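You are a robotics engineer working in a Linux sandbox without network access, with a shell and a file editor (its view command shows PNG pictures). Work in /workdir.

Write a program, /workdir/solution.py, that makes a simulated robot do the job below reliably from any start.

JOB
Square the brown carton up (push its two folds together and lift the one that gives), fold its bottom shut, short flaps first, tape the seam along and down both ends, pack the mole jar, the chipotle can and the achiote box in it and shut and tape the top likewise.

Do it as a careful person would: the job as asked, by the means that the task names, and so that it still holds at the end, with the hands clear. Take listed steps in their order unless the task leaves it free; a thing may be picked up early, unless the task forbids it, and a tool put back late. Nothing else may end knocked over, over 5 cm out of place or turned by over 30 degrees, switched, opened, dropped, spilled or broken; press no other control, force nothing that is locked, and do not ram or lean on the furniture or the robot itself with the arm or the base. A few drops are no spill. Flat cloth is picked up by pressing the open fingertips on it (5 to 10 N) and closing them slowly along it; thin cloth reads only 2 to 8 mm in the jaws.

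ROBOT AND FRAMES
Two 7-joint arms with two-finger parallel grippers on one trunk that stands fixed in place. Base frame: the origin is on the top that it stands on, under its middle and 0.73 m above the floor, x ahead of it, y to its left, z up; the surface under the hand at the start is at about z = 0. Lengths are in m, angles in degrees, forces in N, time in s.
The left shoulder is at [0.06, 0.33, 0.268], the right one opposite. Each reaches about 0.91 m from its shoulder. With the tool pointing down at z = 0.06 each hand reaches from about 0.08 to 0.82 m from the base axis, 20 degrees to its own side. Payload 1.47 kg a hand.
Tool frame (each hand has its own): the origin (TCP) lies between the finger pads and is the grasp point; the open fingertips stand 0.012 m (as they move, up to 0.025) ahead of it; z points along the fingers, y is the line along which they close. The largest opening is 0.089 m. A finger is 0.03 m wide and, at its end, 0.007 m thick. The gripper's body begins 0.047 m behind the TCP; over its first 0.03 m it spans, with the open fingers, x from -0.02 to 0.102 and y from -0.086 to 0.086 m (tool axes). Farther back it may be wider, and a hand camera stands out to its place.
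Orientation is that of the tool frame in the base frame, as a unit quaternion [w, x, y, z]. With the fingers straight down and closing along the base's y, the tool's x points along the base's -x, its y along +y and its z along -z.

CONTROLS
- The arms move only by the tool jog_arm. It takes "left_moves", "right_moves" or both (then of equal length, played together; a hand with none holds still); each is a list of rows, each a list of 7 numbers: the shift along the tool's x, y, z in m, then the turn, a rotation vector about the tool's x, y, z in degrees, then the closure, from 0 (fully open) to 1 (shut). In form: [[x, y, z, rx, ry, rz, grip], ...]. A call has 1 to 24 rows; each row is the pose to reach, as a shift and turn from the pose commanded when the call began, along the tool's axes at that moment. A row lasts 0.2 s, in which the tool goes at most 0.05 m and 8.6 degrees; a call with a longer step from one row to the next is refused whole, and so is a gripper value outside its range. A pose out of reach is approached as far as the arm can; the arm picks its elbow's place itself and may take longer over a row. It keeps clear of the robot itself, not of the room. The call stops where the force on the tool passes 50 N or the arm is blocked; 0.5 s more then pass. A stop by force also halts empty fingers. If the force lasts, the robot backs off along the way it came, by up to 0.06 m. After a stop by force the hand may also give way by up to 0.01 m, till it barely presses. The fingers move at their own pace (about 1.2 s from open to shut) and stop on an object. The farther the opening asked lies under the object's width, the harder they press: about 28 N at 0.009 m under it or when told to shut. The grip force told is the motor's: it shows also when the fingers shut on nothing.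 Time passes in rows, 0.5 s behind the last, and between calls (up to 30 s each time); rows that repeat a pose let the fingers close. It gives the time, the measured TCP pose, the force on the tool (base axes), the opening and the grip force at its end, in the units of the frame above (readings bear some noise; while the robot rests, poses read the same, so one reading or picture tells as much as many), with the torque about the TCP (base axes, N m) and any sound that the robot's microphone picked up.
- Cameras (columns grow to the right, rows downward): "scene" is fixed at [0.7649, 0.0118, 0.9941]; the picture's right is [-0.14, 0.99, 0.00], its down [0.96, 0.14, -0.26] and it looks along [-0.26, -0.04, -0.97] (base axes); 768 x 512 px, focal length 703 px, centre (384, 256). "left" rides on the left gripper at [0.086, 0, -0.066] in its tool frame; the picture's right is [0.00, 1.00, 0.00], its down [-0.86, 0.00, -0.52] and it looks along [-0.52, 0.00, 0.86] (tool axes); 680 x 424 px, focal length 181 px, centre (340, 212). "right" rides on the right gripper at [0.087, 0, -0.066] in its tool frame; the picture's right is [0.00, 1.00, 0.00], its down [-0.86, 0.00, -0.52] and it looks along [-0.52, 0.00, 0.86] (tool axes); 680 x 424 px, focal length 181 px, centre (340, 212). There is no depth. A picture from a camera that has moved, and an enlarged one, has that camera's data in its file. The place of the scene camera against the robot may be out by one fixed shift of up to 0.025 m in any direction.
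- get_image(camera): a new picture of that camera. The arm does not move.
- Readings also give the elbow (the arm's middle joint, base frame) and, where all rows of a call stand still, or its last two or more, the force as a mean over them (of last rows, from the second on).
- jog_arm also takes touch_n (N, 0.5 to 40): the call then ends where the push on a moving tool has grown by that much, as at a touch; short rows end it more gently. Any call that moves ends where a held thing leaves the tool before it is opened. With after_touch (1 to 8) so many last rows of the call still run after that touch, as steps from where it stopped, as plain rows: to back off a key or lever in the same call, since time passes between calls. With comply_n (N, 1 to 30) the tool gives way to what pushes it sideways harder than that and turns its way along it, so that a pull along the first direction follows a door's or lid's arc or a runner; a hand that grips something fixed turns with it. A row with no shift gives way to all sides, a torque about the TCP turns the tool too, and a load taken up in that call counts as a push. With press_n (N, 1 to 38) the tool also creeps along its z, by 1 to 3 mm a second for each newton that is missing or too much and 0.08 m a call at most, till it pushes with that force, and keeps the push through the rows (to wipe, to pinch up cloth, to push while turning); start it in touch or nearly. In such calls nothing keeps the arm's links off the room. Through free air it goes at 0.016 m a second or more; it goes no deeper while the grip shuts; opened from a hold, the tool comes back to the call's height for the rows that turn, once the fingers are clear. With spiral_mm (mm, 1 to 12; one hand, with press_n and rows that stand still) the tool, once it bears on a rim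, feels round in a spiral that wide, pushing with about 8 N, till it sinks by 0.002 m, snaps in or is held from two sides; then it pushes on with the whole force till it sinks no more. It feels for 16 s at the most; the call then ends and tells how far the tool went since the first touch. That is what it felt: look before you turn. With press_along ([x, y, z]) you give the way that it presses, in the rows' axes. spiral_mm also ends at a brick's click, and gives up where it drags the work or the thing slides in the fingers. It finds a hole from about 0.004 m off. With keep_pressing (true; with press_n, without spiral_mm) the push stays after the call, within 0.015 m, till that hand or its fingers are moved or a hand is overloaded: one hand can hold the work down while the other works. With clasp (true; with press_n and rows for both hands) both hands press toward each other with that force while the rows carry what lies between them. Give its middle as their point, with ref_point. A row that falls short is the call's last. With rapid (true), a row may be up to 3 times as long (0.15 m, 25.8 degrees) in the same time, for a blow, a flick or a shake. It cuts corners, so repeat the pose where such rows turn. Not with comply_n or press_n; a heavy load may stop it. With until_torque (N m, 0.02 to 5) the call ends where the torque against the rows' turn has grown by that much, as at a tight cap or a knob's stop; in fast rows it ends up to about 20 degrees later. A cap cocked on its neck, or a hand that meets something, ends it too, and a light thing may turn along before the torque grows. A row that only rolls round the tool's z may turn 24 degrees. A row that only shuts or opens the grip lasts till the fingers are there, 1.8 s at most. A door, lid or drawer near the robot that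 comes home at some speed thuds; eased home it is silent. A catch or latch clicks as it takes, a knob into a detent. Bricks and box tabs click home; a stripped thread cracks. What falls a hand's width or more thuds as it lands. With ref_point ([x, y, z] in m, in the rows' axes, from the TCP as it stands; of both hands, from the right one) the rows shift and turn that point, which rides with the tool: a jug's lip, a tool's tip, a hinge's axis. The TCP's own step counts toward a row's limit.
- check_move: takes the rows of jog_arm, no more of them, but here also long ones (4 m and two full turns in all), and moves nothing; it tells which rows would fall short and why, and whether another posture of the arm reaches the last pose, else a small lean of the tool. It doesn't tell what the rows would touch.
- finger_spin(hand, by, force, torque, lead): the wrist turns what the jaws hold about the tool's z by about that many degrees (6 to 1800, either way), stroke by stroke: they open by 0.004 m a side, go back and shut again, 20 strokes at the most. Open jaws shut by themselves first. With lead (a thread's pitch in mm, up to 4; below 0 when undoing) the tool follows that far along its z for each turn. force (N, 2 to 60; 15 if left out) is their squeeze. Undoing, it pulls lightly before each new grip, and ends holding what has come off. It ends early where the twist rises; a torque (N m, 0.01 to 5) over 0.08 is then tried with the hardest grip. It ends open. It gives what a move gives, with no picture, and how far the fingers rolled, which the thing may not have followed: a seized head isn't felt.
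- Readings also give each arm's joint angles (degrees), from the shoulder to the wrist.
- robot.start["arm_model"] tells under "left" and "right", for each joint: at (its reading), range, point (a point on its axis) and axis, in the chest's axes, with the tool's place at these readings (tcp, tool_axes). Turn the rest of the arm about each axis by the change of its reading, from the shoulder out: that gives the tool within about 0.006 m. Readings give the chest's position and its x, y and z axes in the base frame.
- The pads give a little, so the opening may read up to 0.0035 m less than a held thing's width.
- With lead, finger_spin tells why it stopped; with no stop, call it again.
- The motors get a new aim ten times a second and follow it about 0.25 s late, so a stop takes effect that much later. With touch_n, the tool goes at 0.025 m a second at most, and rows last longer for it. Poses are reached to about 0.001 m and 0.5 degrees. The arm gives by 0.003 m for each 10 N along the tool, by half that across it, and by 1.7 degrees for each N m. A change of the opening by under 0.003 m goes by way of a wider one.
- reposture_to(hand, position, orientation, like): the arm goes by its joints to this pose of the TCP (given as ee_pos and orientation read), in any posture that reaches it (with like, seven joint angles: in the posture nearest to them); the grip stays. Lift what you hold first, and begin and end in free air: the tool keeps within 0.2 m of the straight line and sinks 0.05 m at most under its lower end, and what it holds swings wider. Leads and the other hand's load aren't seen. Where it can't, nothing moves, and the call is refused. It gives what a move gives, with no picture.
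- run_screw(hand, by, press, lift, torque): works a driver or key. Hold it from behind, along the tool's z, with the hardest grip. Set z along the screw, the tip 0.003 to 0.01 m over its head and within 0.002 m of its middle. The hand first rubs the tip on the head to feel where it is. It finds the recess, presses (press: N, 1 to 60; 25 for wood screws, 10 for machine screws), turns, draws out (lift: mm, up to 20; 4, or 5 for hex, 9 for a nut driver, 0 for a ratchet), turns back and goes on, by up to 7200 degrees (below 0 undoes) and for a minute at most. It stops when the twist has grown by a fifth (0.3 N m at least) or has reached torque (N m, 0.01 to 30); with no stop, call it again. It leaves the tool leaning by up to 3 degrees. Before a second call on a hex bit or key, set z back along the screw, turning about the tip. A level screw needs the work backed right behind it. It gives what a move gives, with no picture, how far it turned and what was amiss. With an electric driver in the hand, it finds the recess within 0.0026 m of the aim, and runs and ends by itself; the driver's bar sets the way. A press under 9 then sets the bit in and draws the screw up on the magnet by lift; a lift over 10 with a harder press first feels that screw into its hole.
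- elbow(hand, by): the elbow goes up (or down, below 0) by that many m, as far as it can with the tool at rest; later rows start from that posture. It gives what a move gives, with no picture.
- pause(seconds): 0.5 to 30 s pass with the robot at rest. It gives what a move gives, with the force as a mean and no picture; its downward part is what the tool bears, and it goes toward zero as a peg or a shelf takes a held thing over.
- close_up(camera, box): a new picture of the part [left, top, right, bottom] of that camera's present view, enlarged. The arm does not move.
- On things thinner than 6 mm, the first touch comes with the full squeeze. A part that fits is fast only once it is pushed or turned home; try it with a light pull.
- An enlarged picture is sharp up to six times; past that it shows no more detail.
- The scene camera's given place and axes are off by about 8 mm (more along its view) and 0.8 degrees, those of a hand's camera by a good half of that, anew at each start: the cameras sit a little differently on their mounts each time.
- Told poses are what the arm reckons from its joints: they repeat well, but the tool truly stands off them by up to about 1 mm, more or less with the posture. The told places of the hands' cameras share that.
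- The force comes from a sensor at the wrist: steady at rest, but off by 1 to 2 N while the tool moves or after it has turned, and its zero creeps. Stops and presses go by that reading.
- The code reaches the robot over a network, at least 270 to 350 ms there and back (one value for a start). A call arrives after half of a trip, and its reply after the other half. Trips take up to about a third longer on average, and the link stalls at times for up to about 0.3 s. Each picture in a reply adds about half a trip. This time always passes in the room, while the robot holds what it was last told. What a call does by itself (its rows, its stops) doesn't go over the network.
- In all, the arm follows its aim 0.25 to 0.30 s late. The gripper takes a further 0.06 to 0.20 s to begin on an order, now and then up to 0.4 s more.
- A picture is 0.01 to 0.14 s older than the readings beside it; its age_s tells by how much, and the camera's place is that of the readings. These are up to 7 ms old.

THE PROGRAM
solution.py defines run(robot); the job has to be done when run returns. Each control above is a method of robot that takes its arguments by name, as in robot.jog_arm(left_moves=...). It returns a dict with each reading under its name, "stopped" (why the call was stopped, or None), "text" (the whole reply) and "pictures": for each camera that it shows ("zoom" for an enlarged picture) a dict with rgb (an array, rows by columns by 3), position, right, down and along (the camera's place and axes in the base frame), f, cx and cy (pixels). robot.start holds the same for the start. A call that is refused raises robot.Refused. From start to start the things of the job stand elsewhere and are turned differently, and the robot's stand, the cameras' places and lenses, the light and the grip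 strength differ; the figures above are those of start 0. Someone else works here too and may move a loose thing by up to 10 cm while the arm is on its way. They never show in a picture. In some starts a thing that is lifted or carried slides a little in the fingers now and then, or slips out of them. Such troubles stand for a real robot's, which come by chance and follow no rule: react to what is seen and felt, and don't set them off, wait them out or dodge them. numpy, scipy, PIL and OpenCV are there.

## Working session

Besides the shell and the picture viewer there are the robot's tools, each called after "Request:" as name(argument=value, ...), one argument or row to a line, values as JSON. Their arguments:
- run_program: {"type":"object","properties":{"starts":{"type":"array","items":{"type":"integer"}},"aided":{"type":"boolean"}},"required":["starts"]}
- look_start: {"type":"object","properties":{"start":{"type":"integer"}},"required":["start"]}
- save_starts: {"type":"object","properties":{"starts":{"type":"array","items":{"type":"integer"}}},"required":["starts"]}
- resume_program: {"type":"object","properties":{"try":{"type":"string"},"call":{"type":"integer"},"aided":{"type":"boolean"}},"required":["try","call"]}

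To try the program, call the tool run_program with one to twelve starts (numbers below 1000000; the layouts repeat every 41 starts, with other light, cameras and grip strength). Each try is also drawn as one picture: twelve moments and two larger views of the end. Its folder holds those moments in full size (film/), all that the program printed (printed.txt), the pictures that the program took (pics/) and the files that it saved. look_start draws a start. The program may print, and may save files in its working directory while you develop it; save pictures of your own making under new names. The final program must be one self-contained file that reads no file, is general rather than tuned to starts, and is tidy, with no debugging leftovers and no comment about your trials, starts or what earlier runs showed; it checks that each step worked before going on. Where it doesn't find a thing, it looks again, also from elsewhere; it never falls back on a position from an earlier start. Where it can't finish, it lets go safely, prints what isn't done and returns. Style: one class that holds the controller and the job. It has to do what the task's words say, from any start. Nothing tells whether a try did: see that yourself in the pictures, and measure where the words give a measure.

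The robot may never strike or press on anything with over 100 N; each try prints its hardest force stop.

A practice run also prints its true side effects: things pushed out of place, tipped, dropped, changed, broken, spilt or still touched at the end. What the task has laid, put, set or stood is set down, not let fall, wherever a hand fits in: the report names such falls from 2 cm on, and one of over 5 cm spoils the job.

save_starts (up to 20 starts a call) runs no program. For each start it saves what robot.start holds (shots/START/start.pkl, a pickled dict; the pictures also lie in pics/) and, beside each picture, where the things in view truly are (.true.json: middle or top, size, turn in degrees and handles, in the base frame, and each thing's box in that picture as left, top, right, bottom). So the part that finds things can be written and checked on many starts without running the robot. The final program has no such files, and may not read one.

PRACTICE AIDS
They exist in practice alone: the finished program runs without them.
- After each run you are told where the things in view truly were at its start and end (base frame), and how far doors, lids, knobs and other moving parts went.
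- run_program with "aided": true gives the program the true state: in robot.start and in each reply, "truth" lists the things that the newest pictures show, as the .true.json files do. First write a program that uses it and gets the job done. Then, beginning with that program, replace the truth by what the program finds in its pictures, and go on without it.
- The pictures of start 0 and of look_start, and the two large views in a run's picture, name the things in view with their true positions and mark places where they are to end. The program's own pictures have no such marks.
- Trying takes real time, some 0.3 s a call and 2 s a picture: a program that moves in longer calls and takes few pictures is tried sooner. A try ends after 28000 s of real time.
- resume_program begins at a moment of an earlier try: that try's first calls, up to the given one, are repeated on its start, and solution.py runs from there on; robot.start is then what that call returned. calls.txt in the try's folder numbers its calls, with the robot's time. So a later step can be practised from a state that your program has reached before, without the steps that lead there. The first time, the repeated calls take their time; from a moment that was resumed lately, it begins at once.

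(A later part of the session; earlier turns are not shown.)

```bash
cd /workdir && cat src/e_job.py dev/harness.py dev/mock.py
```

```text
    # ------------------------------------------------------------ squaring

    def fold_step(self, pose, angle, gap=0.0, rise=0.0, sink=0.0):
        """Both hands at the two folds of a carton that lies on a long wall with this pose and stands open by this angle.

        Each has an edge of a fingertip in the groove of its fold, or stands a gap off it."""
        middle, along, _ = axes_of(pose)
        lifter = "left" if along[1] > 0 else "right"
        lean = np.interp(angle, (60, 88), (7, 26))
        low = middle - (LONG / 2 + gap + CARD * sin(angle)) * along + (0.03 * sin(lean) + rise) * UP
        high = middle + (LONG / 2 + SHORT * cos(angle) + gap) * along + (CARD + SHORT * sin(angle) + rise - sink) * UP
        half, tip = fingertip(0.75)
        R = frame(-UP * cos(22) - along * sin(22), np.cross(along, UP) * SIDE[lifter])
        return {lifter: (high - R @ vec(0, -SIDE[lifter] * half, tip), R, 0.75), OTHER[lifter]: poke(low, -along, lean, edge=-0.015)}

    @staticmethod
    def lower_wall(pose):
        """The pose of the wall on which a flat or half-open carton lies, and how far it stands open."""
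        angle = 90 - pose[3] if len(pose) > 3 else 2.0
        return vec(*placed(-SHORT / 2 * cos(angle) * X, pose[:3])[:2], pose[2]), angle

    def make_room(self):
        """Slides the flat carton aside if the fingers have no room at its folds."""
        rim = slab(LONG + SHORT, 2 * TUBE, 0.008, 0)[0]
        rim = np.concatenate([np.linspace(a, b, 20) for a, b in zip(rim, np.roll(rim, 1, 0))])

        def room(pose):
            step = self.fold_step(*self.lower_wall(pose), gap=0.012)
            return min(gap_to_blocks(placed(rim, pose), 0, self.blocks(("carton", "table"))),
                       *(self.hand_gap(h, [step[h]], ("carton", "table")) for h in HANDS))

        def way(pose, goal):
            touch = [poke(placed(vec(-0.02, 0, 0.014), p), axes_of(p)[2], 0, 0.0) for p in (pose, goal)]
            return [{"right": w} for w in (moved(touch[0], 0.14 * UP), moved(touch[0], 0.008 * UP), touch[1])]

        now = self.pose["carton"]
        print("room", room(now))  # DEV
        if room(now) > 0.004:
            return
        changes = [vec(x, y, turn) for x in (-0.04, -0.02, 0, 0.02) for y in np.arange(-0.075, 0.08, 0.015) for turn in range(-16, 17, 8)]
        goal = now + max(changes, key=lambda c: min(room(now + c), 0.014) - 0.08 * norm(c * (1, 1, 0.004)))
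        print("drag", goal - now, room(goal))  # DEV
        self.approach("carton", way, [goal])
        steps = way(self.pose["carton"], goal)
        self.move(steps[1:2])
        self.press("right", -UP, 7, self.force("right"), 0.0005, 0.02)
        self.go("right", moved(steps[2]["right"], (self.aim["right"][0] - steps[2]["right"][0]) * UP), step=0.008, turn=2)
        self.shift("right", 0.08 * UP)
        self.note("carton", goal)

    def raise_walls(self, overbend):
        """Pushes the two folds together, lifts the one that gives, and bends it past square so that it stays."""
        end = self.work_spot(0.19)

        def way(pose, turn, pushed=False):
            wall, start = self.lower_wall(pose)
            goal = vec(*end[:2], wall[2] + wrap(turn - wall[2], 180))
            steps = [] if pushed else [self.fold_step(wall, start, 0.012, 0.13), self.fold_step(wall, start, 0.012, 0.001)]
            for share in np.linspace(0.05, 1, 14):
                angle = start + (88 - start) * share
                gap = np.interp(angle, (8, 45, 88), (-0.014, -0.004, 0.0))
                steps.append(self.fold_step(wall + (goal - wall) * share ** 2, angle, gap))
            return steps

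        turn = self.approach("carton", way, (95, 105, 85))
        pose = self.pose["carton"]
        wall, start = self.lower_wall(pose)
        lifter, stay = self.fold_step(wall, start)
        self.move([self.fold_step(wall, start, 0.012, 0.025)])
        if not self.move([self.fold_step(wall, start, 0.012, 0.002)], step=0.005, touch_n=5):
            raise Trouble("the fingers came down on something")
        rest = self.force(lifter)
        self.move([self.fold_step(wall, start, -0.007)], step=0.004)
        if start < 10:
            if (self.force(lifter) - rest) @ axes_of(pose)[1] < 3:
                raise Trouble("the fingers have missed the folds")
            for gap in (-0.014, -0.019, -0.025, -0.031):  # the fold gives when it pushes its finger up
                self.move([self.fold_step(wall, 7, gap)], step=0.003)
                span = norm(np.subtract(*(self.measured(h)[0] - self.aim[h][0] for h in HANDS))) + 2 * gap
                print("push", gap, round(span, 4), self.force(lifter) - rest)  # DEV
                if gap < -0.015:
                    break
        self.move(way(pose, turn, True)[1:], step=0.012)
        wall = vec(*end[:2], wall[2] + wrap(turn - wall[2], 180))
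        self.form = "lying tube"
        self.note("carton", (*wall, 0))
        self.show("up")  # DEV

        def bent(angle):
            return self.fold_step(wall, angle, (CARD - 0.005 * cos(angle)) / sin(angle), sink=np.interp(angle, (90, 125), (0.009, 0.006)))[lifter]

        self.go(lifter, bent(90), step=0.002)
        self.show("press")  # DEV
        self.shift(stay, 0.1 * UP - 0.08 * axes_of(wall)[1])
        self.shift(stay, 0.14 * UP - 0.04 * axes_of(wall)[1])
        self.go(lifter, *map(bent, np.linspace(90, overbend, 8)), step=0.012)
        self.call("pause", seconds=10)
        self.show("bent")  # DEV
        self.go(lifter, *map(bent, np.linspace(overbend, 90, 8)), step=0.012)
        self.show("back")  # DEV
        self.shift(lifter, 0.05 * UP + 0.02 * axes_of(wall)[1], step=0.01)

    def square(self):
        if self.form == "flat":
            self.make_room()
        for overbend in (145, 150, 155):
            self.raise_walls(overbend)
            self.find("carton")
            if abs(self.pose["carton"][3]) < 9:
                return
        raise Trouble("the carton does not stay square")

    # ------------------------------------------------- turning with two hands

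    def carry(self, way, options, form):
        """Clasps the carton and takes it along way(pose, option), which gives the steps and the pose at their end."""
        option = self.approach("carton", lambda pose, o: way(pose, o)[0], options)
        steps, goal = way(self.pose["carton"], option)
        if not self.move(steps[1:2], step=0.01, touch_n=4):
            raise Trouble("the fingers came down on something")
        rest = self.force("left") - self.force("right")
        self.move(steps[2:3], step=0.005)
        held = norm(self.force("left") - self.force("right") - rest) > 6
        print("clasp", option, self.force("left"), self.force("right"))  # DEV
        if not held:
            self.move(steps[1::-1])
            raise Trouble("the hands have missed the carton")
        self.form = form
        self.note("carton", goal)
        done = self.move(steps[3:-3], step=0.02, turn=5) and self.move(steps[-3:-2], step=0.002)
        self.show("carried")  # DEV
        self.move(steps[-2:-1], step=0.008)
        self.move(steps[-1:])
        if not done:
            raise Trouble("the carton was stopped on its way")

    @staticmethod
    def clasp_steps(track, half, lean, over):
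        """Steps that come down beside the carton, clasp it, follow a track of (middle, heading, roll) and let go."""
        def step(point, turn, roll, gap, rise=0.0):
            along = rot(UP, turn) @ X
            return {h: poke(point + SIDE[h] * (half + gap) * along + rise * UP, SIDE[h] * along, lean, 0.5, rot(along, -roll), -0.015)
                    for h in HANDS}

        return ([step(*track[0], 0.03, over), step(*track[0], 0.016)] + [step(*w, -0.008) for w in track]
                + [step(*track[-1], 0.02), step(*track[-1], 0.04, over)])

    def tip_over(self, way_round, form, hold, behind=0.22):
        """Turns the carton by a quarter about its length: its far side up if way_round is 1, down if it is -1.

        hold is where the hands clasp its ends: away from the robot and up, from their middle."""
        _, depth, height = np.ptp(SHAPES[self.form][0][0].reshape(-1, 3), axis=0) / 2
        spot = self.work_spot(behind)

        def way(pose, option):
            (roll, turn), start, track = option, 90 + wrap(pose[2] - 90, 180), []
            for share, rise in ((0, 0), *((s, 0.008) for s in np.linspace(0, 1, 13)), (1, 0.001)):
                now, angle = start + (turn - start) * share, 90 * share * way_round
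                middle, along, across = axes_of((*(pose[:2] + (spot[:2] - pose[:2]) * share), now))
                point = middle + (height * cos(angle) + depth * abs(sin(angle)) + rise) * UP
                track.append((point + rot(along, -angle) @ (hold[0] * across + hold[1] * UP), now, roll - 45 * way_round + angle))
            return self.clasp_steps(track, END, 29 + abs(sum(pose[3:])), 0.05), (*spot[:2], turn)

        self.carry(way, [(roll, turn) for roll in (15, 25, 5, 35) for turn in (100, 90, 110)], form)

    def swivel(self, by, behind=0.22):
        """Turns the carton on the table by this many degrees and sets it on the work spot."""
        goal, spot = self.pose["carton"][2] + by, self.work_spot(behind)
        height, lean = {"tube": (0.15, 28), "low": (0.075, 16)}.get(self.form, (0.075, 28) if self.upright else (0.155, 16))
        for _ in range(7):
            left = goal - self.pose["carton"][2]
            start = 90 + wrap(self.pose["carton"][2] - 90 + 8 * np.sign(left), 90) - 8 * np.sign(left)
            skew = start - self.pose["carton"][2]
            half = END if abs(wrap(skew, 180)) < 45 else FLANK

            def way(pose, option):
                span, roll = option
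                end = np.clip(goal + skew, 90 - span, 90 + span)
                track = [(vec(*(pose[:2] + (spot[:2] - pose[:2]) * share), height + rise), pose[2] + skew + (end - pose[2] - skew) * share, roll)
                         for share, rise in ((0, 0), *((s, 0.005) for s in np.linspace(0, 1, 10)), (1, 0))]
                return self.clasp_steps(track, half, lean, 0.07), (*spot[:2], end - skew)

            self.carry(way, [(span, roll) for span in (55, 48, 42) for roll in (20, 35, 48)], self.form)
            if abs(goal - self.pose["carton"][2]) < 12:
                return
        raise Trouble("the carton does not turn")

    def stand_bottom_up(self):
        self.tip_over(1 if sin(self.pose["carton"][2]) > 0 else -1, "tube", (0, 0.006))

    def lay_on_side(self):
        self.tip_over(-1, "lying", (0, 0.035))

    def stand_upright(self):
        self.tip_over(-1, "tall", (-0.024, 0), 0.17)
        self.upright = True

    # ------------------------------------------------------------- folding

    def deck(self):
        """The height of the side that is being shut."""
        return LOW if self.upright else TALL

    def fold_short_flaps(self, overbend=140):
        """Bends both short flaps in, so far that they spring back no higher than level."""
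        def step(pose, angle, off=0.0, rise=0.0):
            middle, along, _ = axes_of(pose)
            off += CARD / 2 + 0.015 * abs(cos(angle + 15))
            out, up = END - CARD / 2 - 0.066 * sin(angle) + off * cos(angle), 0.066 * cos(angle) + off * sin(angle) + rise
            return {h: poke(middle + SIDE[h] * out * along + (self.deck() - 0.006 + up) * UP, SIDE[h] * along, 15) for h in HANDS}

        def way(pose, _=None):
            return [step(pose, 0, 0.03, 0.06), step(pose, 0, 0.02)] + [step(pose, a) for a in np.linspace(0, overbend, 11)]

        self.approach("carton", way)
        steps = way(self.pose["carton"])
        if not self.move(steps[1:2], step=0.01, touch_n=4):
            raise Trouble("the fingers came down on something")
        bent = self.move(steps[2:], step=0.008, touch_n=12)
        if bent:
            self.call("pause", seconds=15)
        self.show("shorts")  # DEV
        self.move([step(self.pose["carton"], 100), step(self.pose["carton"], 90, 0, 0.12)], step=0.02)
        self.show("shorts")  # DEV
        if not bent:
            raise Trouble("something is in the way of a short flap")

    def hold_pose(self, pose, rise=0.0, opened=1.0):
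        """The left hand with a finger on each long flap or, before it has opened, with both on the near one."""
        middle, along, across = axes_of(pose, left=True)
        point = middle + 0.055 * along - 0.03 * (1 - opened) * across + (self.deck() + rise) * UP
        return poke(point, along, 42, 1 - 0.7 * opened, edge=0.015)

    def fold_long_flaps(self):
        """Bends both long flaps in and leaves the left hand holding them down."""
        def step(pose, angle, off=0.0, rise=0.0):
            middle, along, across = axes_of(pose, left=True)
            off += CARD / 2 + 0.007 * cos(angle)
            radius = np.interp(angle, (30, 90), (0.064, 0.057))
            out, up = FLANK - CARD / 2 - radius * sin(angle) + off * cos(angle), radius * cos(angle) + off * sin(angle) + rise
            return {h: poke(middle + 0.055 * along - SIDE[h] * out * across + (self.deck() - CARD / 2 + up) * UP, SIDE[h] * along, 42, edge=0.015)
                    for h in HANDS}

        def way(pose, _=None):
            return [step(pose, 0, 0.04, 0.06), step(pose, 0, 0.03)] + [step(pose, a, -0.002) for a in range(0, 91, 10)]

        self.approach("carton", way)
        pose, steps = self.pose["carton"], way(self.pose["carton"])
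        if not self.move(steps[1:2], step=0.01, touch_n=4):
            raise Trouble("the fingers came down on something")
        if not self.move(steps[2:], step=0.008, touch_n=18):
            self.show("jam")  # DEV
            self.move(steps[1::-1])
            self.fold_short_flaps(150)
            raise Trouble("the long flaps catch on the short ones")
        self.show("longs")  # DEV
        self.form = "low" if self.upright else "tall"
        self.note("carton", pose)
        along = axes_of(pose, left=True)[1]
        for opened in (0.25, 0.5, 0.75, 1):
            place, R, grip = self.hold_pose(pose, 0.003 * opened - 0.001, opened)
            self.go("left", (place, rot(along, -5) @ R, grip))
        self.go("left", self.hold_pose(pose, -0.007), step=0.002, turn=2)
        self.holding_down = True
        self.shift("right", 0.02 * UP, step=0.005)
        self.shift("right", 0.12 * UP - 0.2 * along)
        self.show("held")  # DEV

    def hold_down(self):
        self.approach("carton", lambda pose, _: [{"left": self.hold_pose(pose, rise)} for rise in (0.08, 0)])
        if self.go("left", self.hold_pose(self.pose["carton"], -0.01), step=0.01, touch_n=5):
            raise Trouble("the left hand has missed the carton")
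        self.go("left", self.hold_pose(self.pose["carton"], -0.007), step=0.003)
        self.holding_down = True

    def let_go(self):
        along = axes_of(self.pose["carton"], left=True)[1]
        self.holding_down = False
        self.go("left", moved(self.aim["left"], 0.025 * UP), moved(self.aim["left"], 0.1 * UP + 0.18 * along))

    # -------------------------------------------------------------- taping

    @staticmethod
    def gun_grasp(pose, rise=0.0, grip=0.35):
        return placed(vec(GUN_GRIP, 0, 0.037 + rise), pose), frame(-UP, -axes_of(pose)[1]), grip

    def take_gun(self):
        def way(pose, _=None):
            return [{"right": self.gun_grasp(pose, rise)} for rise in (0.1, 0)]

        self.approach("tape gun", way, cameras=("scene", "right"))
        rest = self.force("right")
        if not self.move(way(self.pose["tape gun"]), step=0.01, touch_n=4):
            raise Trouble("the fingers came down on the tape gun")
        self.grip("right", 1.0)
        if abs(self.width("right") - 0.021) > 0.005:
            raise Trouble("the fingers have missed the tape gun's handle")
        self.load["right"] = GUN_BALLS
        del self.things["tape gun"]
        self.shift("right", 0.08 * UP, step=0.012)
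        print("gun", self.width("right"), self.force("right") - rest, self.reply["right_torque"])  # DEV
        if (rest - self.force("right"))[2] < 2.5:
            raise Trouble("the tape gun has not come up")

    def put_gun_back(self):
        pose = self.pose["tape gun"]
        self.reach([{"right": self.gun_grasp(pose, rise, 1.0)} for rise in (0.08, 0)])
        self.go("right", self.gun_grasp(pose, 0.025, 1.0), step=0.02)
        self.go("right", self.gun_grasp(pose, 0, 1.0), step=0.004, touch_n=8)
        self.load["right"] = NOTHING
        self.grip("right", 0.35)
        self.shift("right", 0.1 * UP)
        self.note("tape gun", pose)

    def roller_at(self, along_seam, height):
        """The right hand with the gun upright and its roller at this place over the carton's middle line."""
        middle, along, across = axes_of(self.pose["carton"], left=True)
        R = rot(across, 8) @ frame(across, UP)
        return middle + along_seam * along + (self.deck() + height) * UP - R @ ROLLER, R, 1.0

    def lay_strip(self):
        """Rolls tape up the carton's right end and along the seam to past its middle, and draws the gun off."""
        along, wall = axes_of(self.pose["carton"], left=True)[1], -END - ROLLER_RADIUS
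        track = (wall - 0.03, 0.04), (wall - 0.008, -0.056), (wall, 0.02), (0.035, 0.012), (0.06, 0.13)
        self.reach([{"right": self.roller_at(*w)} for w in track])
        self.go("right", self.roller_at(*track[1]), step=0.015)
        rest, self.sounds = self.force("right"), []
        for rise in (0, 0.022, 0.022):
            if rise:
                self.shift("right", rise * UP, step=0.004)
            self.press("right", along, 4.5, rest, 0.002, 0.04)
            print("wall", self.force("right") - rest, self.force("left"), self.width("right"), self.sounds)  # DEV
        self.go("right", self.roller_at(wall - 0.006, -0.008), self.roller_at(wall, 0.022), self.roller_at(0.018 - END, 0.02), step=0.008)
        self.press("right", -UP, 7, rest, 0.0006, 0.025)
        print("top", self.force("right") - rest, self.sounds, self.aim["right"][0] - self.roller_at(0.018 - END, 0.012)[0])  # DEV
        self.shift("right", 0.04 * along, step=0.005)
        print("top", self.force("right") - rest, self.sounds)  # DEV
        self.let_go()
        for _ in range(2):
            self.press("right", -UP, 7, rest, 0.0006, 0.01)
            self.shift("right", 0.05 * along, step=0.005)
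            print("top", self.force("right") - rest, self.sounds)  # DEV
        self.go("right", self.roller_at(0.035, 0.03), self.roller_at(*track[-1]), step=0.015)
        print("off", self.sounds)  # DEV

    def tape_half(self):
        if self.holding_down:
            self.find("carton")
        else:
            self.hold_down()
        self.take_gun()
        self.lay_strip()
        self.put_gun_back()

    def face_the_gun(self):
        self.swivel(wrap(TAPING - self.pose["carton"][2], 180))

    def turn_round(self):
        self.swivel(wrap(TAPING - self.pose["carton"][2], 180) - 180)

    # ------------------------------------------------------------- the job

    def steps(self):
        def shut(side):
            return [(f"set the carton straight to shut its {side}", self.face_the_gun),
                    (f"fold the short {side} flaps", self.fold_short_flaps), (f"fold the long {side} flaps", self.fold_long_flaps),
                    (f"tape the first half of the {side} seam", self.tape_half), ("turn the carton round", self.turn_round),
                    (f"tape the second half of the {side} seam", self.tape_half)]

        return [("find the things", self.survey), ("square the carton", self.square), ("stand it bottom up", self.stand_bottom_up),
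                *shut("bottom"), ("lay it on its side", self.lay_on_side), ("stand it upright", self.stand_upright), *shut("top")]


import sys, pickle, os, time, traceback
sys.path.insert(0, '/workdir/dev'); sys.path.insert(0, '/workdir')
from lib import Log, proj, V, lookat, readlog
np.set_printoptions(precision=3, suppress=True, linewidth=160)
class Dev(Packer):
    """Packer with logging, state snapshots (for resume) and truth helpers."""
    def __init__(s, robot, state=None):
        r = Log(robot); r.start = dict(robot.start); s.aided = 'truth' in r.start
        if 'left_ee_pos' not in r.start: r.start = dict(r.pause(seconds=0.5))
        r.start.setdefault('arm_model', pickle.load(open('/workdir/shots/0/start.pkl', 'rb'))['arm_model'])
        Packer.__init__(s, r); s.T = {}
        if state:
            d = pickle.load(open('/workdir/runs/%s/state_%s.pkl' % state, 'rb')); r.n += d.pop('n'); d.pop('aided'); s.__dict__.update(d)
    def mark(s, name, text=''):
        d = {k: v for k, v in s.__dict__.items() if k not in ('robot', 'reply', 'arm')}; d['n'] = s.robot.n; d['_reply'] = {k: v for k, v in s.reply.items() if k != 'pictures'}
        pickle.dump(d, open('state_%s.pkl' % name, 'wb')); print('==', name, text, 'call', s.robot.n, 't=%.0f' % s.reply['time'])
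    def look(s, cameras=("scene", "left", "right")):
        R = {c: s.robot.get_image(camera=c) for c in cameras}
        s.T = {t['name'].replace('brown carton ', ''): t for r in R.values() for t in r.get('truth', [])}
        pickle.dump((s.cameras, s.pose, s.form, [np.concatenate(p) for p in zip(*(s.standing(h) for h in HANDS))], list(cameras), s.T), open('look_%d.pkl' % s.robot.n, 'wb'))
        return s.views({c: R[c]['pictures'][c] for c in R})
    def report(s, name, pose, mark):
        T = s.T; t = None
        if name == 'carton':
            for a, b, k in (('right wall', 'left wall', 0), ('back wall', 'front wall', 90)):
                if a in T and b in T: t = V(*np.add(T[a]['centre'], T[b]['centre'])[:2] / 2, heading(np.subtract(T[a]['centre'], T[b]['centre'])) + k)
            if t is None and 'inside' in T:
                i = T['inside']
                if s.form == 'flat': t = V(*(i['top'] + rot(UP, i['yaw'] - 90) @ V(-.045, .085, 0))[:2], i['yaw'])
                elif 'lying' not in s.form: t = V(*i['top'][:2], i['yaw'])
        elif name == 'tape gun' and 'red tape gun' in T: g = T['red tape gun']; t = V(*(g['centre'] + rot(UP, g['yaw']) @ V(-.092, -.017, 0))[:2], g['yaw'])
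        elif name in T: t = V(*T[name]['centre'][:2], T[name]['yaw'] if 'box' in name else pose[2])
        print(' see', name.split()[-1], '%.3f %.3f %.0f' % tuple(pose[:3]), *np.round(pose[3:]), 'q%.2f' % mark, '' if t is None else 'err %.0f %.0f %.1f' % (*(1e3 * (pose[:2] - t[:2])), wrap(pose[2] - t[2], 180)))
    def show(s, tag=''):
        T = {t['name'].replace('brown carton ', ''): t for t in s.robot.get_image(camera='scene').get('truth', [])} if s.aided else {}
        w = [t['now'] if 'back' not in n else round(180 - t['now'], 1) for n, t in T.items() if 'wall' in n]
        print(' ', tag, *w[:1], ' '.join('%s%s=%.0f' % (n[0].upper(), n.split()[1][0], t['now']) for n, t in sorted(T.items()) if 'flap' in n and abs(t['now']) > 1.5), 'F', s.force('left').round(1), s.force('right').round(1))
    def peek(s, cam, P, half):
        c = s.robot.get_image(camera=cam)['pictures'][cam]
        u = proj(c, P); r = half * c['f'] / ((np.array(P) - c['position']) @ c['along'])
        box = [max(0, int(u[0] - 1.6 * r)), max(0, int(u[1] - r)), min(int(2 * c['cx']), int(u[0] + 1.6 * r)), min(int(2 * c['cy']), int(u[1] + r))]
        try: return s.robot.close_up(camera=cam, box=box)
        except s.robot.Refused as e: print('peek', box, e)
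    def play(s, first=0, last=99):
        for k, (text, f) in list(enumerate(s.steps()))[first:last + 1]:
            s.mark(k, text)
            try: f()
            except Trouble as e: print('TROUBLE', e, [x.name for x in traceback.extract_tb(e.__traceback__)][1:]); s.mark('trouble'); return
        s.mark(k + 1)
"""Kinematic stand-in for the robot (no contacts). python3 dev/mock.py START [run call]"""
import sys,pickle,runpy,os,numpy as np
sys.path.insert(0,'/workdir/dev'); sys.path.insert(0,'/workdir')
from scipy.spatial.transform import Rotation as Rot
import lib
class Mock:
    class Refused(Exception): pass
    def __init__(s,ns,start,reply=None):
        s.start=pickle.load(open(f'/workdir/shots/{start}/start.pkl','rb')); s.ns=ns
        if reply: s.start.update({k:v for k,v in reply.items() if k!='truth'})
        H=('left','right'); s.arm={h:ns['Arm'](s.start['arm_model'][h],np.array([0,0,.268])) for h in H}
        s.q={h:np.array([s.start[h+'_joint angles']]) for h in H}; s.g={h:0 for h in H}; s.t=0
        s.cmd={h:[x[0] for x in s.arm[h].pose(s.q[h])] for h in H}; s.start.update(s.rep())
    def rep(s,stopped=None):
        o=dict(stopped=stopped,text='',time=s.t,pictures=s.start['pictures'])
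        for h in s.q:
            p,R=s.arm[h].pose(s.q[h]); o[h+'_ee_pos']=p[0].tolist(); o[h+'_orientation']=np.roll(Rot.from_matrix(R[0]).as_quat(),1).tolist()
            o[h+'_joint angles']=s.q[h][0].tolist(); o[h+'_wrist_force']=[0,0,0.]; o[h+'_torque']=[0,0,0.]; o[h+'_gripper_width']=.0888*(1-s.g[h]); o[h+'_gripper_force']=0
        return o
    def jog_arm(s,**k):
        for h in s.q:
            p0,R0=s.cmd[h]
            for r in k.get(h+'_moves',[]):
                p=p0+R0@r[:3]; R=R0@Rot.from_rotvec(r[3:6],degrees=True).as_matrix()
                s.q[h]=s.arm[h].solve(s.q[h],p,R,6)[0]; s.cmd[h]=p,R; s.g[h]=r[6]
        s.t+=1; return s.rep()
    def reposture_to(s,hand,position,orientation,like):
        s.q[hand]=np.array([like]); s.cmd[hand]=[x[0] for x in s.arm[hand].pose(s.q[hand])]; return s.rep()
    def pause(s,**k): return s.rep()
    get_image=close_up=pause
if __name__=='__main__':
    os.makedirs('/tmp/mock',exist_ok=True); os.chdir('/tmp/mock')
    ns=runpy.run_path('/workdir/solution.py'); rep=None
    if len(sys.argv)>2: rep=pickle.load(open('/workdir/runs/%s/state_%s.pkl'%tuple(sys.argv[2:4]),'rb'))['_reply']
    ns['run'](Mock(ns,int(sys.argv[1]),rep))
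```

```bash
cd /workdir && python3 - <<'E'
import re
p='src/b_sight.py'; s=open(p).read()
s=s.replace("""    groups = [(v, *(np.array([m[k] for m in marks if m[0] is v]) for k in (1, 2))) for v in views]""",
"""    groups = [(v, [c is v.camera for c in cameras].index(True), *(np.array([m[k] for m in marks if m[0] is v]) for k in (1, 2)))
              for v in views]""")
s=s.replace("for view, pixels, ends in groups:","for view, k, pixels, ends in groups:").replace("errors[cameras.index(view.camera)]","errors[k]")
open(p,'w').write(s)
E
cat > dev/dry.py <<'E'
"""Dry run of all steps in the kinematic mock: python3 dev/dry.py START [first last]; sensor checks are ignored."""
import sys,glob,re,time,os,pickle,traceback,numpy as np
sys.path.insert(0,'/workdir/dev'); sys.path.insert(0,'/workdir')
from mock import Mock
np.set_printoptions(precision=3, suppress=True, linewidth=160)
def load():
    src=''
    for f in sorted(glob.glob('/workdir/src/*.py')):
        s=open(f).read()
        if os.path.basename(f)[0]>='e':
            s=s.replace('raise Trouble(','(')
            s=''.join(l for l in s.splitlines(True) if '# DEV' not in l or 'DRY' in l)
        src+=s
    ns={}; open('/tmp/dry_src.py','w').write(src); exec(compile(src,'/tmp/dry_src.py','exec'),ns); return ns
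def make(start):
    ns=load()
    class Dry(ns['Packer']):
        def report(s,*a): pass
        def show(s,*a): pass
        def find(s,name,cameras=None): return []
        def press(s,*a,**k): return True
        def taped(s,*a,**k): return True
        def check_packed(s,*a,**k): return True
    d=Dry(Mock(ns,start)); return ns,d
if __name__=='__main__':
    start=int(sys.argv[1]); ns,d=make(start); last=int(sys.argv[2]) if len(sys.argv)>2 else 99; T=time.process_time()
    for k,(text,f) in enumerate(d.steps()[:last+1]):
        t=time.process_time(); n=d.robot.t
        if os.environ.get('V'): print('==',k,text)
        try: f()
        except ns['Trouble'] as e: print(start,k,text,'TROUBLE',e,[x.name for x in traceback.extract_tb(e.__traceback__)][1:]); break
        if os.environ.get('V'): print('   cpu %.0f calls %d'%(time.process_time()-t,d.robot.t-n),d.pose['carton'])
    print('end',start,'cpu %.0f'%(time.process_time()-T))
E
export OMP_NUM_THREADS=1 OPENBLAS_NUM_THREADS=1; V=1 python3 dev/dry.py 27
```

```text
== 0 find the things
   cpu 7 calls 1 [ 0.536 -0.076 89.72 ]
== 1 square the carton
   cpu 0 calls 15 [  0.515  -0.03  105.      0.   ]
== 2 stand it bottom up
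   cpu 0 calls 10 [  0.545  -0.03  100.   ]
== 3 set the carton straight to shut its bottom
   cpu 0 calls 9 [  0.545  -0.03  120.   ]
== 4 fold the short bottom flaps
   cpu 0 calls 6 [  0.545  -0.03  120.   ]
== 5 fold the long bottom flaps
reach right -9.0 None
27 5 fold the long bottom flaps TROUBLE the right arm has no room to work ['fold_long_flaps', 'approach', 'reach']
end 27 cpu 8
```

```bash
cd /workdir && python3 - <<'E'
p='src/e_job.py'; s=open(p).read()
s=s.replace("with both on the near one","with both on the far one").replace("0.055 * along - 0.03 * (1 - opened) * across","0.055 * along + 0.03 * (1 - opened) * across")
s=s.replace("0.055 * along - SIDE[h] * out * across","0.055 * along + SIDE[h] * out * across").replace("rot(along, -5) @ R, grip","rot(along, 5) @ R, grip")
open(p,'w').write(s)
E
export OMP_NUM_THREADS=1 OPENBLAS_NUM_THREADS=1; V=1 python3 dev/dry.py 27
```

```text
== 0 find the things
   cpu 6 calls 1 [ 0.536 -0.076 89.72 ]
== 1 square the carton
   cpu 0 calls 15 [  0.515  -0.03  105.      0.   ]
== 2 stand it bottom up
   cpu 0 calls 10 [  0.545  -0.03  100.   ]
== 3 set the carton straight to shut its bottom
   cpu 0 calls 9 [  0.545  -0.03  120.   ]
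== 4 fold the short bottom flaps
   cpu 0 calls 6 [  0.545  -0.03  120.   ]
== 5 fold the long bottom flaps
   cpu 0 calls 11 [  0.545  -0.03  120.   ]
== 6 tape the first half of the bottom seam
   cpu 0 calls 20 [  0.545  -0.03  120.   ]
== 7 turn the carton round
reach left 0.36 [-32. -36.  68. 134.  22.  44. 158.]
   cpu 2 calls 28 [  0.545  -0.03  -60.   ]
== 8 tape the second half of the bottom seam
   cpu 0 calls 24 [  0.545  -0.03  -60.   ]
== 9 lay it on its side
choose -0.91 (35, 110)
reach left -0.91 [ 44.  32.  13. 152.  56. -89.  94.]
27 9 lay it on its side TROUBLE the left arm has no room to work ['lay_on_side', 'tip_over', 'carry', 'approach', 'reach']
end 27 cpu 11
```

```bash
cd /workdir; ./go.sh 0 6
```

```text
(no output)
```

Request:
run_program(
  starts=[27],
  aided=true,
)

```text
start 27: the program ran to its end; ended at 97 s after 46 calls; force stops 0; side effects: pantry box right is still touched; pantry box left is still touched; picture: runs/031_start27/film.png
truly, at the start (base frame, m): mole jar middle [0.476, 0.28, 0.038], turned -104.0 degrees; brown carton inside top [0.575, -0.16, 0.089], turned 90.0 degrees; chipotle can middle [0.389, 0.319, 0.027], turned -122.0 degrees; achiote box middle [0.302, 0.358, 0.019], turned -110.0 degrees; carton leaflet middle [0.22, -0.075, 0.133], turned 90.0 degrees; brown carton left top flap middle [0.44, -0.195, 0.009], turned to 0.0 degrees (shut 90.0, open 0.0); brown carton front top flap middle [0.436, -0.16, 0.002], turned to 0.0 degrees (shut 90.0, open 0.0); brown carton back top flap middle [0.436, 0.01, 0.012], turned to 0.0 degrees (shut 90.0, open 0.0); brown carton left wall middle [0.53, -0.195, 0.009], turned to 2.0 degrees (shut 90.0, open 0.0); aluminum tray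 middle [0.389, 0.319, 0.007], turned -114.0 degrees; brown carton back wall middle [0.53, 0.01, 0.012], turned to 178.0 degrees (shut 90.0, open 0.0); brown carton left bottom flap middle [0.62, -0.195, 0.009], turned to 0.0 degrees (shut 90.0, open 0.0); brown carton front bottom flap middle [0.624, -0.16, 0.002], turned to 0.0 degrees (shut 90.0, open 0.0); brown carton back bottom flap middle [0.624, 0.01, 0.012], turned to 0.0 degrees (shut 90.0, open 0.0); red tape gun middle [0.511, -0.415, 0.029], turned -180.0 degrees
truly, at the end (base frame, m): brown carton middle [0.592, -0.022, 0.105], turned 101.0 degrees; mole jar middle [0.476, 0.28, 0.038], turned -104.0 degrees; brown carton inside top [0.563, -0.028, 0.198], turned 101.0 degrees; chipotle can middle [0.389, 0.319, 0.027], turned -122.0 degrees; achiote box middle [0.302, 0.358, 0.019], turned -110.0 degrees; brown carton right wall middle [0.508, 0.082, 0.167], turned to 92.2 degrees (shut 90.0, open 0.0); brown carton left wall middle [0.557, -0.157, 0.166], turned to 92.2 degrees (shut 90.0, open 0.0); brown carton left bottom flap middle [0.619, -0.144, 0.23], turned to -0.0 degrees (shut 90.0, open 0.0); brown carton right bottom flap middle [0.571, 0.094, 0.23], turned to -0.0 degrees (shut 90.0, open 0.0); brown carton right top flap middle [0.446, 0.069, 0.104], turned to -0.0 degrees (shut 90.0, open 0.0); brown carton left top flap middle [0.494, -0.169, 0.103], turned to -0.0 degrees (shut 90.0, open 0.0); brown carton back wall middle [0.473, -0.053, 0.229], turned to 87.8 degrees (shut 90.0, open 0.0); brown carton back bottom flap middle [0.539, -0.04, 0.294], turned to 0.0 degrees (shut 90.0, open 0.0); brown carton back top flap middle [0.408, -0.066, 0.163], turned to 0.0 degrees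 (shut 90.0, open 0.0); brown carton front bottom flap middle [0.657, -0.009, 0.171], turned to 0.1 degrees (shut 90.0, open 0.0); brown carton front top flap middle [0.526, -0.035, 0.039], turned to 0.1 degrees (shut 90.0, open 0.0)
truly, parts that move: brown carton left top flap turns from 90 (shut) to 0 (open) degrees: 0 at the start, 0 to 0 on the way, -0 at the end; brown carton front top flap turns from 90 (shut) to 0 (open) degrees: 0 at the start, 0 to 0.1 on the way, 0.1 at the end; brown carton back top flap turns from 90 (shut) to 0 (open) degrees: 0 at the start, 0 to 0 on the way, 0 at the end; brown carton left wall turns from 90 (shut) to 0 (open) degrees: 2 at the start, 2 to 135.1 on the way, 92.2 at the end; brown carton back wall turns from 90 (shut) to 0 (open) degrees: 178 at the start, 45 to 178 on the way, 87.8 at the end; brown carton left bottom flap turns from 90 (shut) to 0 (open) degrees: 0 at the start, 0 to 0 on the way, -0 at the end; brown carton front bottom flap turns from 90 (shut) to 0 (open) degrees: 0 at the start, 0 to 0.1 on the way, 0.1 at the end; brown carton back bottom flap turns from 90 (shut) to 0 (open) degrees: 0 at the start, 0 to 0 on the way, 0 at the end
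== 0 find the things call 0 t=0
 see carton 0.538 -0.075 90 q0.92 
 see leaflet 0.318 -0.074 -0 q0.23 
swing left [ 26.   0.  -5. 115.   0.  65.  21.] [ 35.6   0.  -14.4 115.   -0.2  65.   21.5] None
 see carton 0.525 -0.073 90 q0.90 err -5 2 -0.1
 see carton 0.531 -0.074 90 q-2.93 err 1 1 0.3
 see leaflet 0.318 -0.077 0 q0.25 
 see gun 0.605 -0.398 181 q0.73 err 2 0 1.3
 see box 0.297 0.363 69 q0.82 err -5 5 -0.7
 see jar 0.475 0.282 163 q0.68 err -1 2 0.0
 see can 0.388 0.321 183 q0.62 err -1 2 0.0
 see tray 0.396 0.318 155 q0.15 
== 1 square the carton call 6 t=12
room 0.009109111756448046
 see carton 0.530 -0.075 90 q0.97 err -0 -0 0.2
push -0.014 -0.0037 [ 0.  16.9  0.1]
push -0.019 -0.0052 [-0.6 22.   0.9]
  up 86.9  F [-0.1  1.1  0.4] [ 0.1 -1.4  0.2]
  press 90.3  F [-1.   1.1  4.3] [ 0.7 -1.6  0. ]
  bent 135.1  F [-4.7  8.  28.3] [0.  0.2 0. ]
halt in row 5 (left hand): the held thing left the tool; the commanded pose is now the measured o
  back 91.6  F [ 0.  -0.2  4.9] [ 0.2  0.5 -0.1]
 see carton 0.514 -0.040 103 0.0 q0.92 err -1 2 -0.7
== 2 stand it bottom up call 35 t=74
 see carton 0.513 -0.041 105 -1.0 q0.86 err -2 1 1.2
clasp (15, 100) [-3.8 11.1  2.2] [  3.3 -11.7  -0.3]
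TROUBLE the left arm would hit something ['stand_bottom_up', 'tip_over', 'carry', 'move', 'guard']
== trouble  call 46 t=97
```

View /workdir/runs/031_start27/film.png

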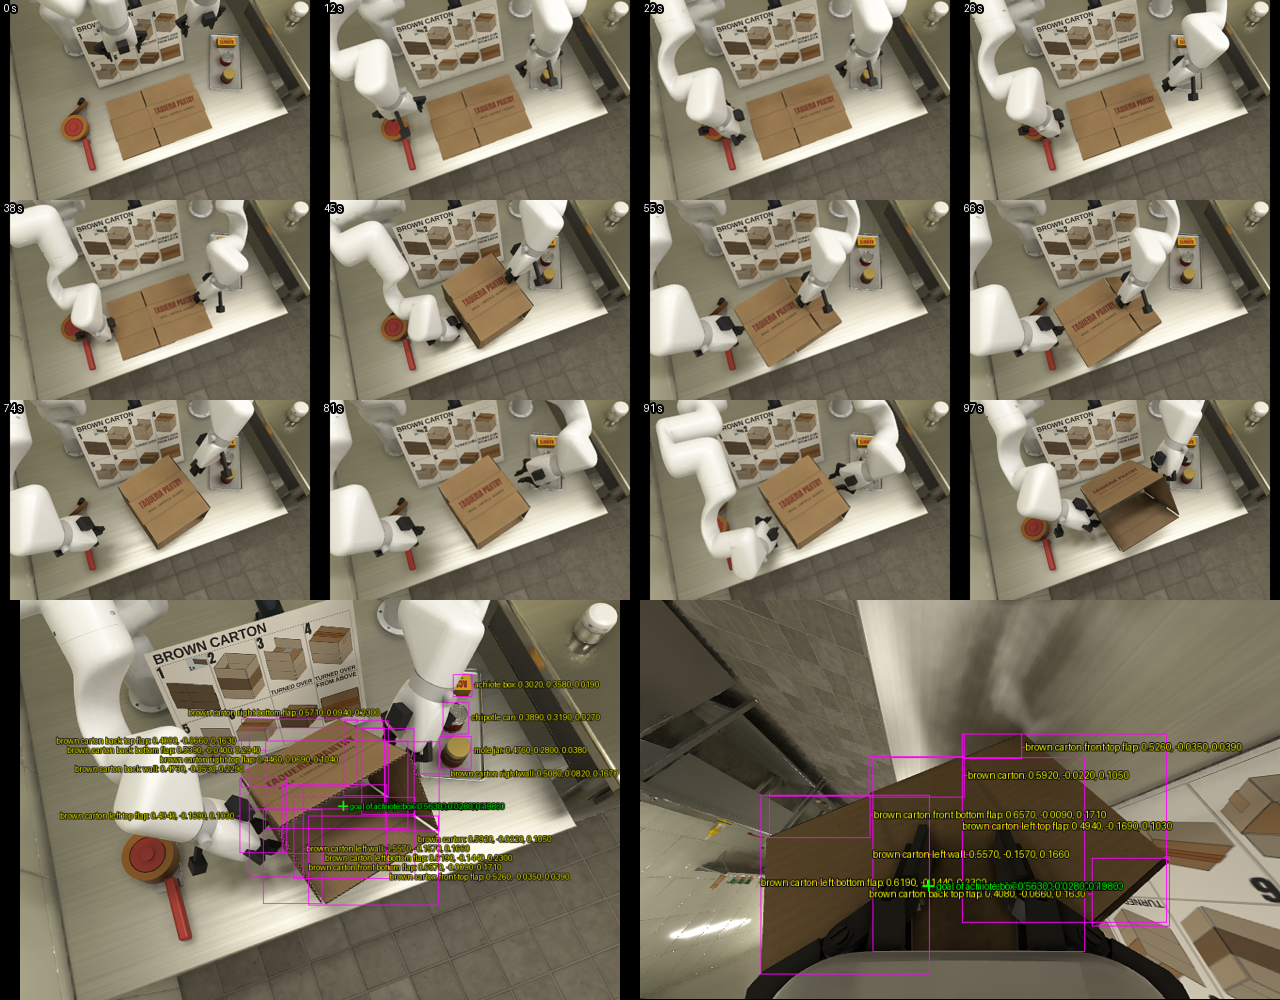

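```bash
cd /workdir && sed -n 1,200p dev/lib.py | grep -n "def \|class " ; cat > dev/why.py <<'E'
"""why.py RUN STATE: load state, print per-thing arm gaps"""
import sys,pickle,numpy as np
sys.path.insert(0,'/workdir/dev')
import dry
def state(run,name):
    start=int(run.split('start')[1])%41
    ns,d=dry.make(start)
    import __main__
    st=pickle.load(open(f'/workdir/runs/{run}/state_{name}.pkl','rb')); rep=st.pop('_reply'); st.pop('n'); st.pop('aided')
    d.robot=dry.Mock(ns,start,rep); d.__dict__.update(st); d.reply=d.robot.start
    return ns,d
if __name__=='__main__':
    ns,d=state(*sys.argv[1:3])
    for h in ('left','right'):
        c,r=d.standing(h); print(h,d.joints(h))
        for n,b in d.things.items():
            g=ns['gap_to_blocks'](c[:,None],r[:,None],b); print('  ',n,round(g.min(),3),g.argmin())
E
python3 dev/why.py 031_start27 trouble; python3 - <<'E'
import sys; sys.path.insert(0,'/workdir/dev')
from lib import readlog
L=readlog('031_start27')
print(type(L),len(L),type(L[0]), L[0].keys() if isinstance(L[0],dict) else len(L[0]))
E
```

```text
5:def q2R(q): return Rot.from_quat([q[1],q[2],q[3],q[0]]).as_matrix()
6:def unit(v): v=np.asarray(v,float); return v/np.linalg.norm(v)
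7:def V(*a): return np.array(a,float)
8:def rot(axis,deg): return Rot.from_rotvec(unit(axis)*np.radians(deg)).as_matrix()
9:def rotvec(R): return np.degrees(Rot.from_matrix(R).as_rotvec())
10:def frame(z,x):
12:def proj(c,P):
16:class B:
17:    def __init__(s,robot):
22:    def sync(s,h):
24:    def F(s,h): return np.array(s.o[h+'_wrist_force'])
25:    def move(s,step=.04,turn=7.5,**kw):
53:    def go(s,h,p=None,R=None,g=None,**kw): return s.move(**{h:(p,R,g)},**kw)
54:    def truth(s,cams=('scene',)):
60:    def show(s,tag='',cams=('scene',)):
63:    def zoom(s,cam,P,half):
70:def skew(v): return np.array([[0,-v[2],v[1]],[v[2],0,-v[0]],[-v[1],v[0],0.]])
71:class Arm:
72:    def __init__(s,m,chest=(0,0,.268)):
77:    def fk(s,q):
83:    def ik(s,q,p,R,n=30,W=None):
92:class Log:
93:    def __init__(s,r): s._r=r; s.start=r.start; s.Refused=r.Refused; s.f=open('log.pkl','wb'); s.n=0; s.put('start',{},r.start)
94:    def put(s,n,k,o): pickle.dump((n,k,{a:b for a,b in o.items() if a!='pictures'}),s.f); s.f.flush()
95:    def __getattr__(s,n):
96:        def f(**k):
99:def readlog(d):
106:def nominal(h,p,R,pref=None):
118:def R2q(R):
120:def repost(b,h,p,R,q=None):
124:def loadpic(f):
127:def plane_view(c,o,eu,ev,w,h,res):
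132:def grid(im,res,step=.01):
140:def lookat(cam,P,up):
left [ 80.8 -11.9 -55.1 144.7  20.3  14.3 104.2]
   carton -0.002 29
   leaflet 0.145 14
   table 0.151 30
   room 0.115 1
   tape gun 0.449 29
   achiote box 0.226 21
   mole jar 0.112 21
   chipotle can 0.152 21
   tray 0.163 30
right [ 18.    5.9 -11.8 123.   44.3  48.6  50.7]
   carton 0.007 29
   leaflet 0.078 0
   table 0.155 38
   room 0.148 1
   tape gun 0.143 21
   achiote box 0.548 37
   mole jar 0.426 37
   chipotle can 0.488 37
   tray 0.386 37Traceback (most recent call last):
  File "<stdin>", line 3, in <module>
  File "/workdir/dev/lib.py", line 100, in readlog
    f=open(d+'/log.pkl','rb'); L=[]
FileNotFoundError: [Errno 2] No such file or directory: '031_start27/log.pkl'
```

```bash
cd /workdir && export OMP_NUM_THREADS=1 OPENBLAS_NUM_THREADS=1; python3 - <<'E'
import sys; sys.path.insert(0,'/workdir/dev')
from why import *
ns,d=state('031_start27','trouble')
globals().update({k:v for k,v in ns.items() if k[0]!='_'})
along=rot(UP,100)@X; m=vec(.545,-.03,0)
tr=[(m+(FLANK*cos(a)+TUBE*sin(a)+.008)*UP,100,15-45+a) for a in (50,60,70,80,90)]
st=d.clasp_steps(tr,END,29,.05)[2:-2]
h='left'
track=d.follow(h,d.joints(h)[None],[d.aim[h]]+[s[h] for s in st])[1][0]
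for q in track:
    b=d.arm[h].balls(q[None])[0]
    print(q.round(),[(n,round(gap_to_blocks(b[:,None],d.arm[h].radii[:,None],B).min(),3),gap_to_blocks(b[:,None],d.arm[h].radii[:,None],B).argmin()) for n,B in d.things.items() if n in('carton','leaflet','room')])
print(d.things['carton'])
E
```

```text
[ 82. -12. -55. 144.  21.  14. 104.] [('carton', np.float64(0.085), np.int64(17)), ('leaflet', np.float64(0.144), np.int64(14)), ('room', np.float64(0.115), np.int64(1))]
[ 93.  -9. -67. 142.  30.  11.  90.] [('carton', np.float64(0.086), np.int64(17)), ('leaflet', np.float64(0.15), np.int64(14)), ('room', np.float64(0.108), np.int64(1))]
[ 99. -11. -69. 148.  30.  -5.  88.] [('carton', np.float64(0.08), np.int64(17)), ('leaflet', np.float64(0.111), np.int64(14)), ('room', np.float64(0.101), np.int64(1))]
[120. -14. -87. 153.  28. -23.  85.] [('carton', np.float64(0.075), np.int64(17)), ('leaflet', np.float64(0.072), np.int64(14)), ('room', np.float64(0.079), np.int64(1))]
[ 147.  -19. -112.  155.   23.  -43.   85.] [('carton', np.float64(0.079), np.int64(17)), ('leaflet', np.float64(0.038), np.int64(14)), ('room', np.float64(0.06), np.int64(1))]
[ 161.  -32. -126.  155.   20.  -65.   77.] [('carton', np.float64(0.087), np.int64(17)), ('leaflet', np.float64(0.005), np.int64(14)), ('room', np.float64(0.055), np.int64(1))]
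[(array([ 0.545, -0.03 ,  0.137]), array([[-0.174, -0.985,  0.   ],
       [ 0.985, -0.174,  0.   ],
       [ 0.   ,  0.   ,  1.   ]]), array([0.122, 0.087, 0.137]))]
```

```bash
cd /workdir && export OMP_NUM_THREADS=1 OPENBLAS_NUM_THREADS=1; cat > dev/ikcmp.py <<'E'
import sys; sys.path.insert(0,'/workdir/dev')
from why import *
from lib import readlog
from scipy.spatial.transform import Rotation as Rot
ns,d=dry.make(27)
L=readlog('runs/'+sys.argv[1])
for k,((n0,a0,o0),(n,a,o)) in enumerate(zip(L,L[1:])):
    if 'left_ee_pos' in o0: last=o0
    if n=='reposture_to': 
        e=np.array(o[a['hand']+'_joint angles'])-a['like']
        print(k+1,'repost',a['hand'],np.round(a['like']),'err',e.round())
    if n!='jog_arm': continue
    for h in('left','right'):
        if h+'_moves' not in a: continue
        arm=d.arm[h]; q=np.array([last[h+'_joint angles']]); p0,R0=[x[0] for x in arm.pose(q)]; q0=q[0]
        for r in a[h+'_moves']: q=arm.solve(q,p0+R0@r[:3],R0@Rot.from_rotvec(r[3:6],degrees=True).as_matrix(),6)[0]
        e=np.array(o[h+'_joint angles'])-q[0]
        if np.abs(e).max()>3: print(k+1,h,q0.round(),'pred',q[0].round(),'err',e.round(),bool(o['stopped']))
E
python3 dev/ikcmp.py 031_start27
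```

```text
1 repost right [  6.  -6.  -4. 122.  -1.  64.   2.] err [ 6. -0. -5. -0. -1.  0.  1.]
2 repost left [ 26.   0.  -5. 115.   0.  65.  21.] err [ 10.  -0. -10.   0.  -0.  -0.   0.]
7 repost right [  7.   6.  -7. 123.  10.  52.  83.] err [ 3.  0. -3. -0.  0.  0. -0.]
8 repost left [ 14.   8.   0. 121.  29.  49.  -4.] err [ 1. -0. -1.  0.  0.  0. -0.]
29 left [ 27.  19.   9. 115.  23.  30.  32.] pred [ 19.  -3.   4. 130.  28.  42.  20.] err [  7.  20.   5. -13.  -5. -10.  12.] True
36 repost left [ 16. -27. -41. 117.  45.  49.  45.] err [-1.  0.  0. -0.  1.  1. -0.]
37 repost left [ 62.  26. -61. 115.  57.  86.  87.] err [-2. -2.  3.  0. -1. -1.  1.]
38 repost right [ 12.  41. -15.  74.  31. 102.  78.] err [-1.  0.  1. -0. -0. -0.  0.]
```

```bash
cd /workdir && python3 - <<'E'
p='src/c_motion.py'; s=open(p).read()
old=s[s.index("    def choose(self"):]
new='''    def choose(self, way, options, but):
        """The first option whose way leaves hands and arms enough room, or else the one that leaves most."""
        best, choice, known = -np.inf, None, {}
        for option in options:
            steps, mark = way(option), np.inf
            for hand in steps[0]:
                path = [step[hand] for step in steps]
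                key = hand, np.array([np.c_[place, axes] for place, axes, _ in path]).tobytes()
                if key not in known and mark > best:
                    known[key] = self.hand_gap(hand, path, but) / 0.02
                    if known[key] > best:
                        known[key] = min(known[key], self.plan(hand, path, tries=50)[0])
                mark = min(mark, known.get(key, mark))
            if mark > best:
                best, choice = mark, option
            if best > 0.7:
                break
        if best < 0.4: print("choose", round(best, 2), choice)  # DEV
        return choice
'''
s=s.replace(old,new)
s=s.replace('''        arm, tracks, worst = self.arm[hand], [], np.zeros(len(q))
        for p, R, _ in densify(path):
            new, error = arm.solve(q, p, R, 3)
            worst = np.maximum(worst, np.maximum(error / 0.004, np.abs(new - q).max(1) / 45))
''','''        arm, tracks, worst, haste = self.arm[hand], [], np.zeros(len(q)), np.zeros(len(q))
        for p, R, _ in densify(path):
            new, error = arm.solve(q, p, R, 3)
            worst, haste = np.maximum(worst, error / 0.004), np.maximum(haste, np.abs(new - q).max(1))
''')
s=s.replace("mark = np.minimum(np.minimum((gap - 0.005) / 0.05, (slack - 3) / 25), 1)","mark = np.minimum.reduce([(gap - 0.005) / 0.05, (slack - 3) / 25, (45 - haste) / 28]).clip(None, 1)")
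open(p,'w').write(s)
p='src/e_job.py'; s=open(p).read()
s=s.replace('''    def clasp_steps(track, half, lean, over):
        """Steps that come down beside the carton, clasp it, follow a track of (middle, heading, roll) and let go."""''','''    def clasp_steps(track, half, lean, over, rolls):
        """Steps that come down beside the carton, clasp it, follow a track of (middle, heading, roll) and let go.

        rolls tells for each hand how much more it leans toward the robot."""''')
s=s.replace('''            return {h: poke(point + SIDE[h] * (half + gap) * along + rise * UP, SIDE[h] * along, lean, 0.5, rot(along, -roll), -0.015)
                    for h in HANDS}''','''            return {h: poke(point + SIDE[h] * (half + gap) * along + rise * UP, SIDE[h] * along, lean, 0.5, rot(along, -roll - own), -0.015)
                    for h, own in zip(HANDS, rolls)}''')
s=s.replace("(roll, turn), start, track = option,","(turn, *rolls), start, track = option,").replace("now, roll - 45 * way_round + angle))","now, angle - 45 * way_round))")
s=s.replace("29 + abs(sum(pose[3:])), 0.05)","29 + abs(sum(pose[3:])), 0.05, rolls)")
s=s.replace("self.carry(way, [(roll, turn) for roll in (15, 25, 5, 35) for turn in (100, 90, 110)], form)","self.carry(way, list(product((100, 90, 110), ROLLS, ROLLS)), form)")
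s=s.replace("span, roll = option","span, *rolls = option").replace("* share, roll)\n","* share, 0)\n").replace("self.clasp_steps(track, half, lean, 0.07)","self.clasp_steps(track, half, lean, 0.07, rolls)")
s=s.replace("[(span, roll) for span in (55, 48, 42) for roll in (20, 35, 48)]","list(product((55, 48, 42), ROLLS, ROLLS))")
open(p,'w').write(s)
p='src/a_geom.py'; s=open(p).read()
s=s.replace("import re\n","import re\nfrom itertools import product\n")
open(p,'w').write(s)
open('src/b_sight.py','a').write("ROLLS = (10, 0, 20, -10, 30, -20, 45)  # how far a hand may lean toward the robot, best first\n")
E
export OMP_NUM_THREADS=1 OPENBLAS_NUM_THREADS=1; V=1 python3 dev/dry.py 27 | grep -v "^==" | tr '\n' ';'
```

```text
   cpu 8 calls 1 [ 0.536 -0.076 89.72 ];   cpu 1 calls 15 [  0.515  -0.03  105.      0.   ];   cpu 1 calls 10 [  0.545  -0.03  100.   ];   cpu 0 calls 9 [  0.545  -0.03  120.   ];   cpu 0 calls 6 [  0.545  -0.03  120.   ];   cpu 0 calls 11 [  0.545  -0.03  120.   ];   cpu 0 calls 20 [  0.545  -0.03  120.   ];   cpu 1 calls 18 [  0.545  -0.03  -55.   ];   cpu 0 calls 24 [  0.545  -0.03  -55.   ];   cpu 2 calls 10 [  0.545  -0.03  100.   ];   cpu 1 calls 10 [  0.495  -0.03  100.   ];   cpu 0 calls 9 [  0.545  -0.03  120.   ];   cpu 0 calls 6 [  0.545  -0.03  120.   ];   cpu 0 calls 11 [  0.545  -0.03  120.   ];   cpu 0 calls 20 [  0.545  -0.03  120.   ];   cpu 1 calls 18 [  0.545  -0.03  -55.   ];   cpu 0 calls 24 [  0.545  -0.03  -55.   ];end 27 cpu 17;
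```

```bash
cd /workdir && ./go.sh 2 8 031_start27
```

```text
(no output)
```

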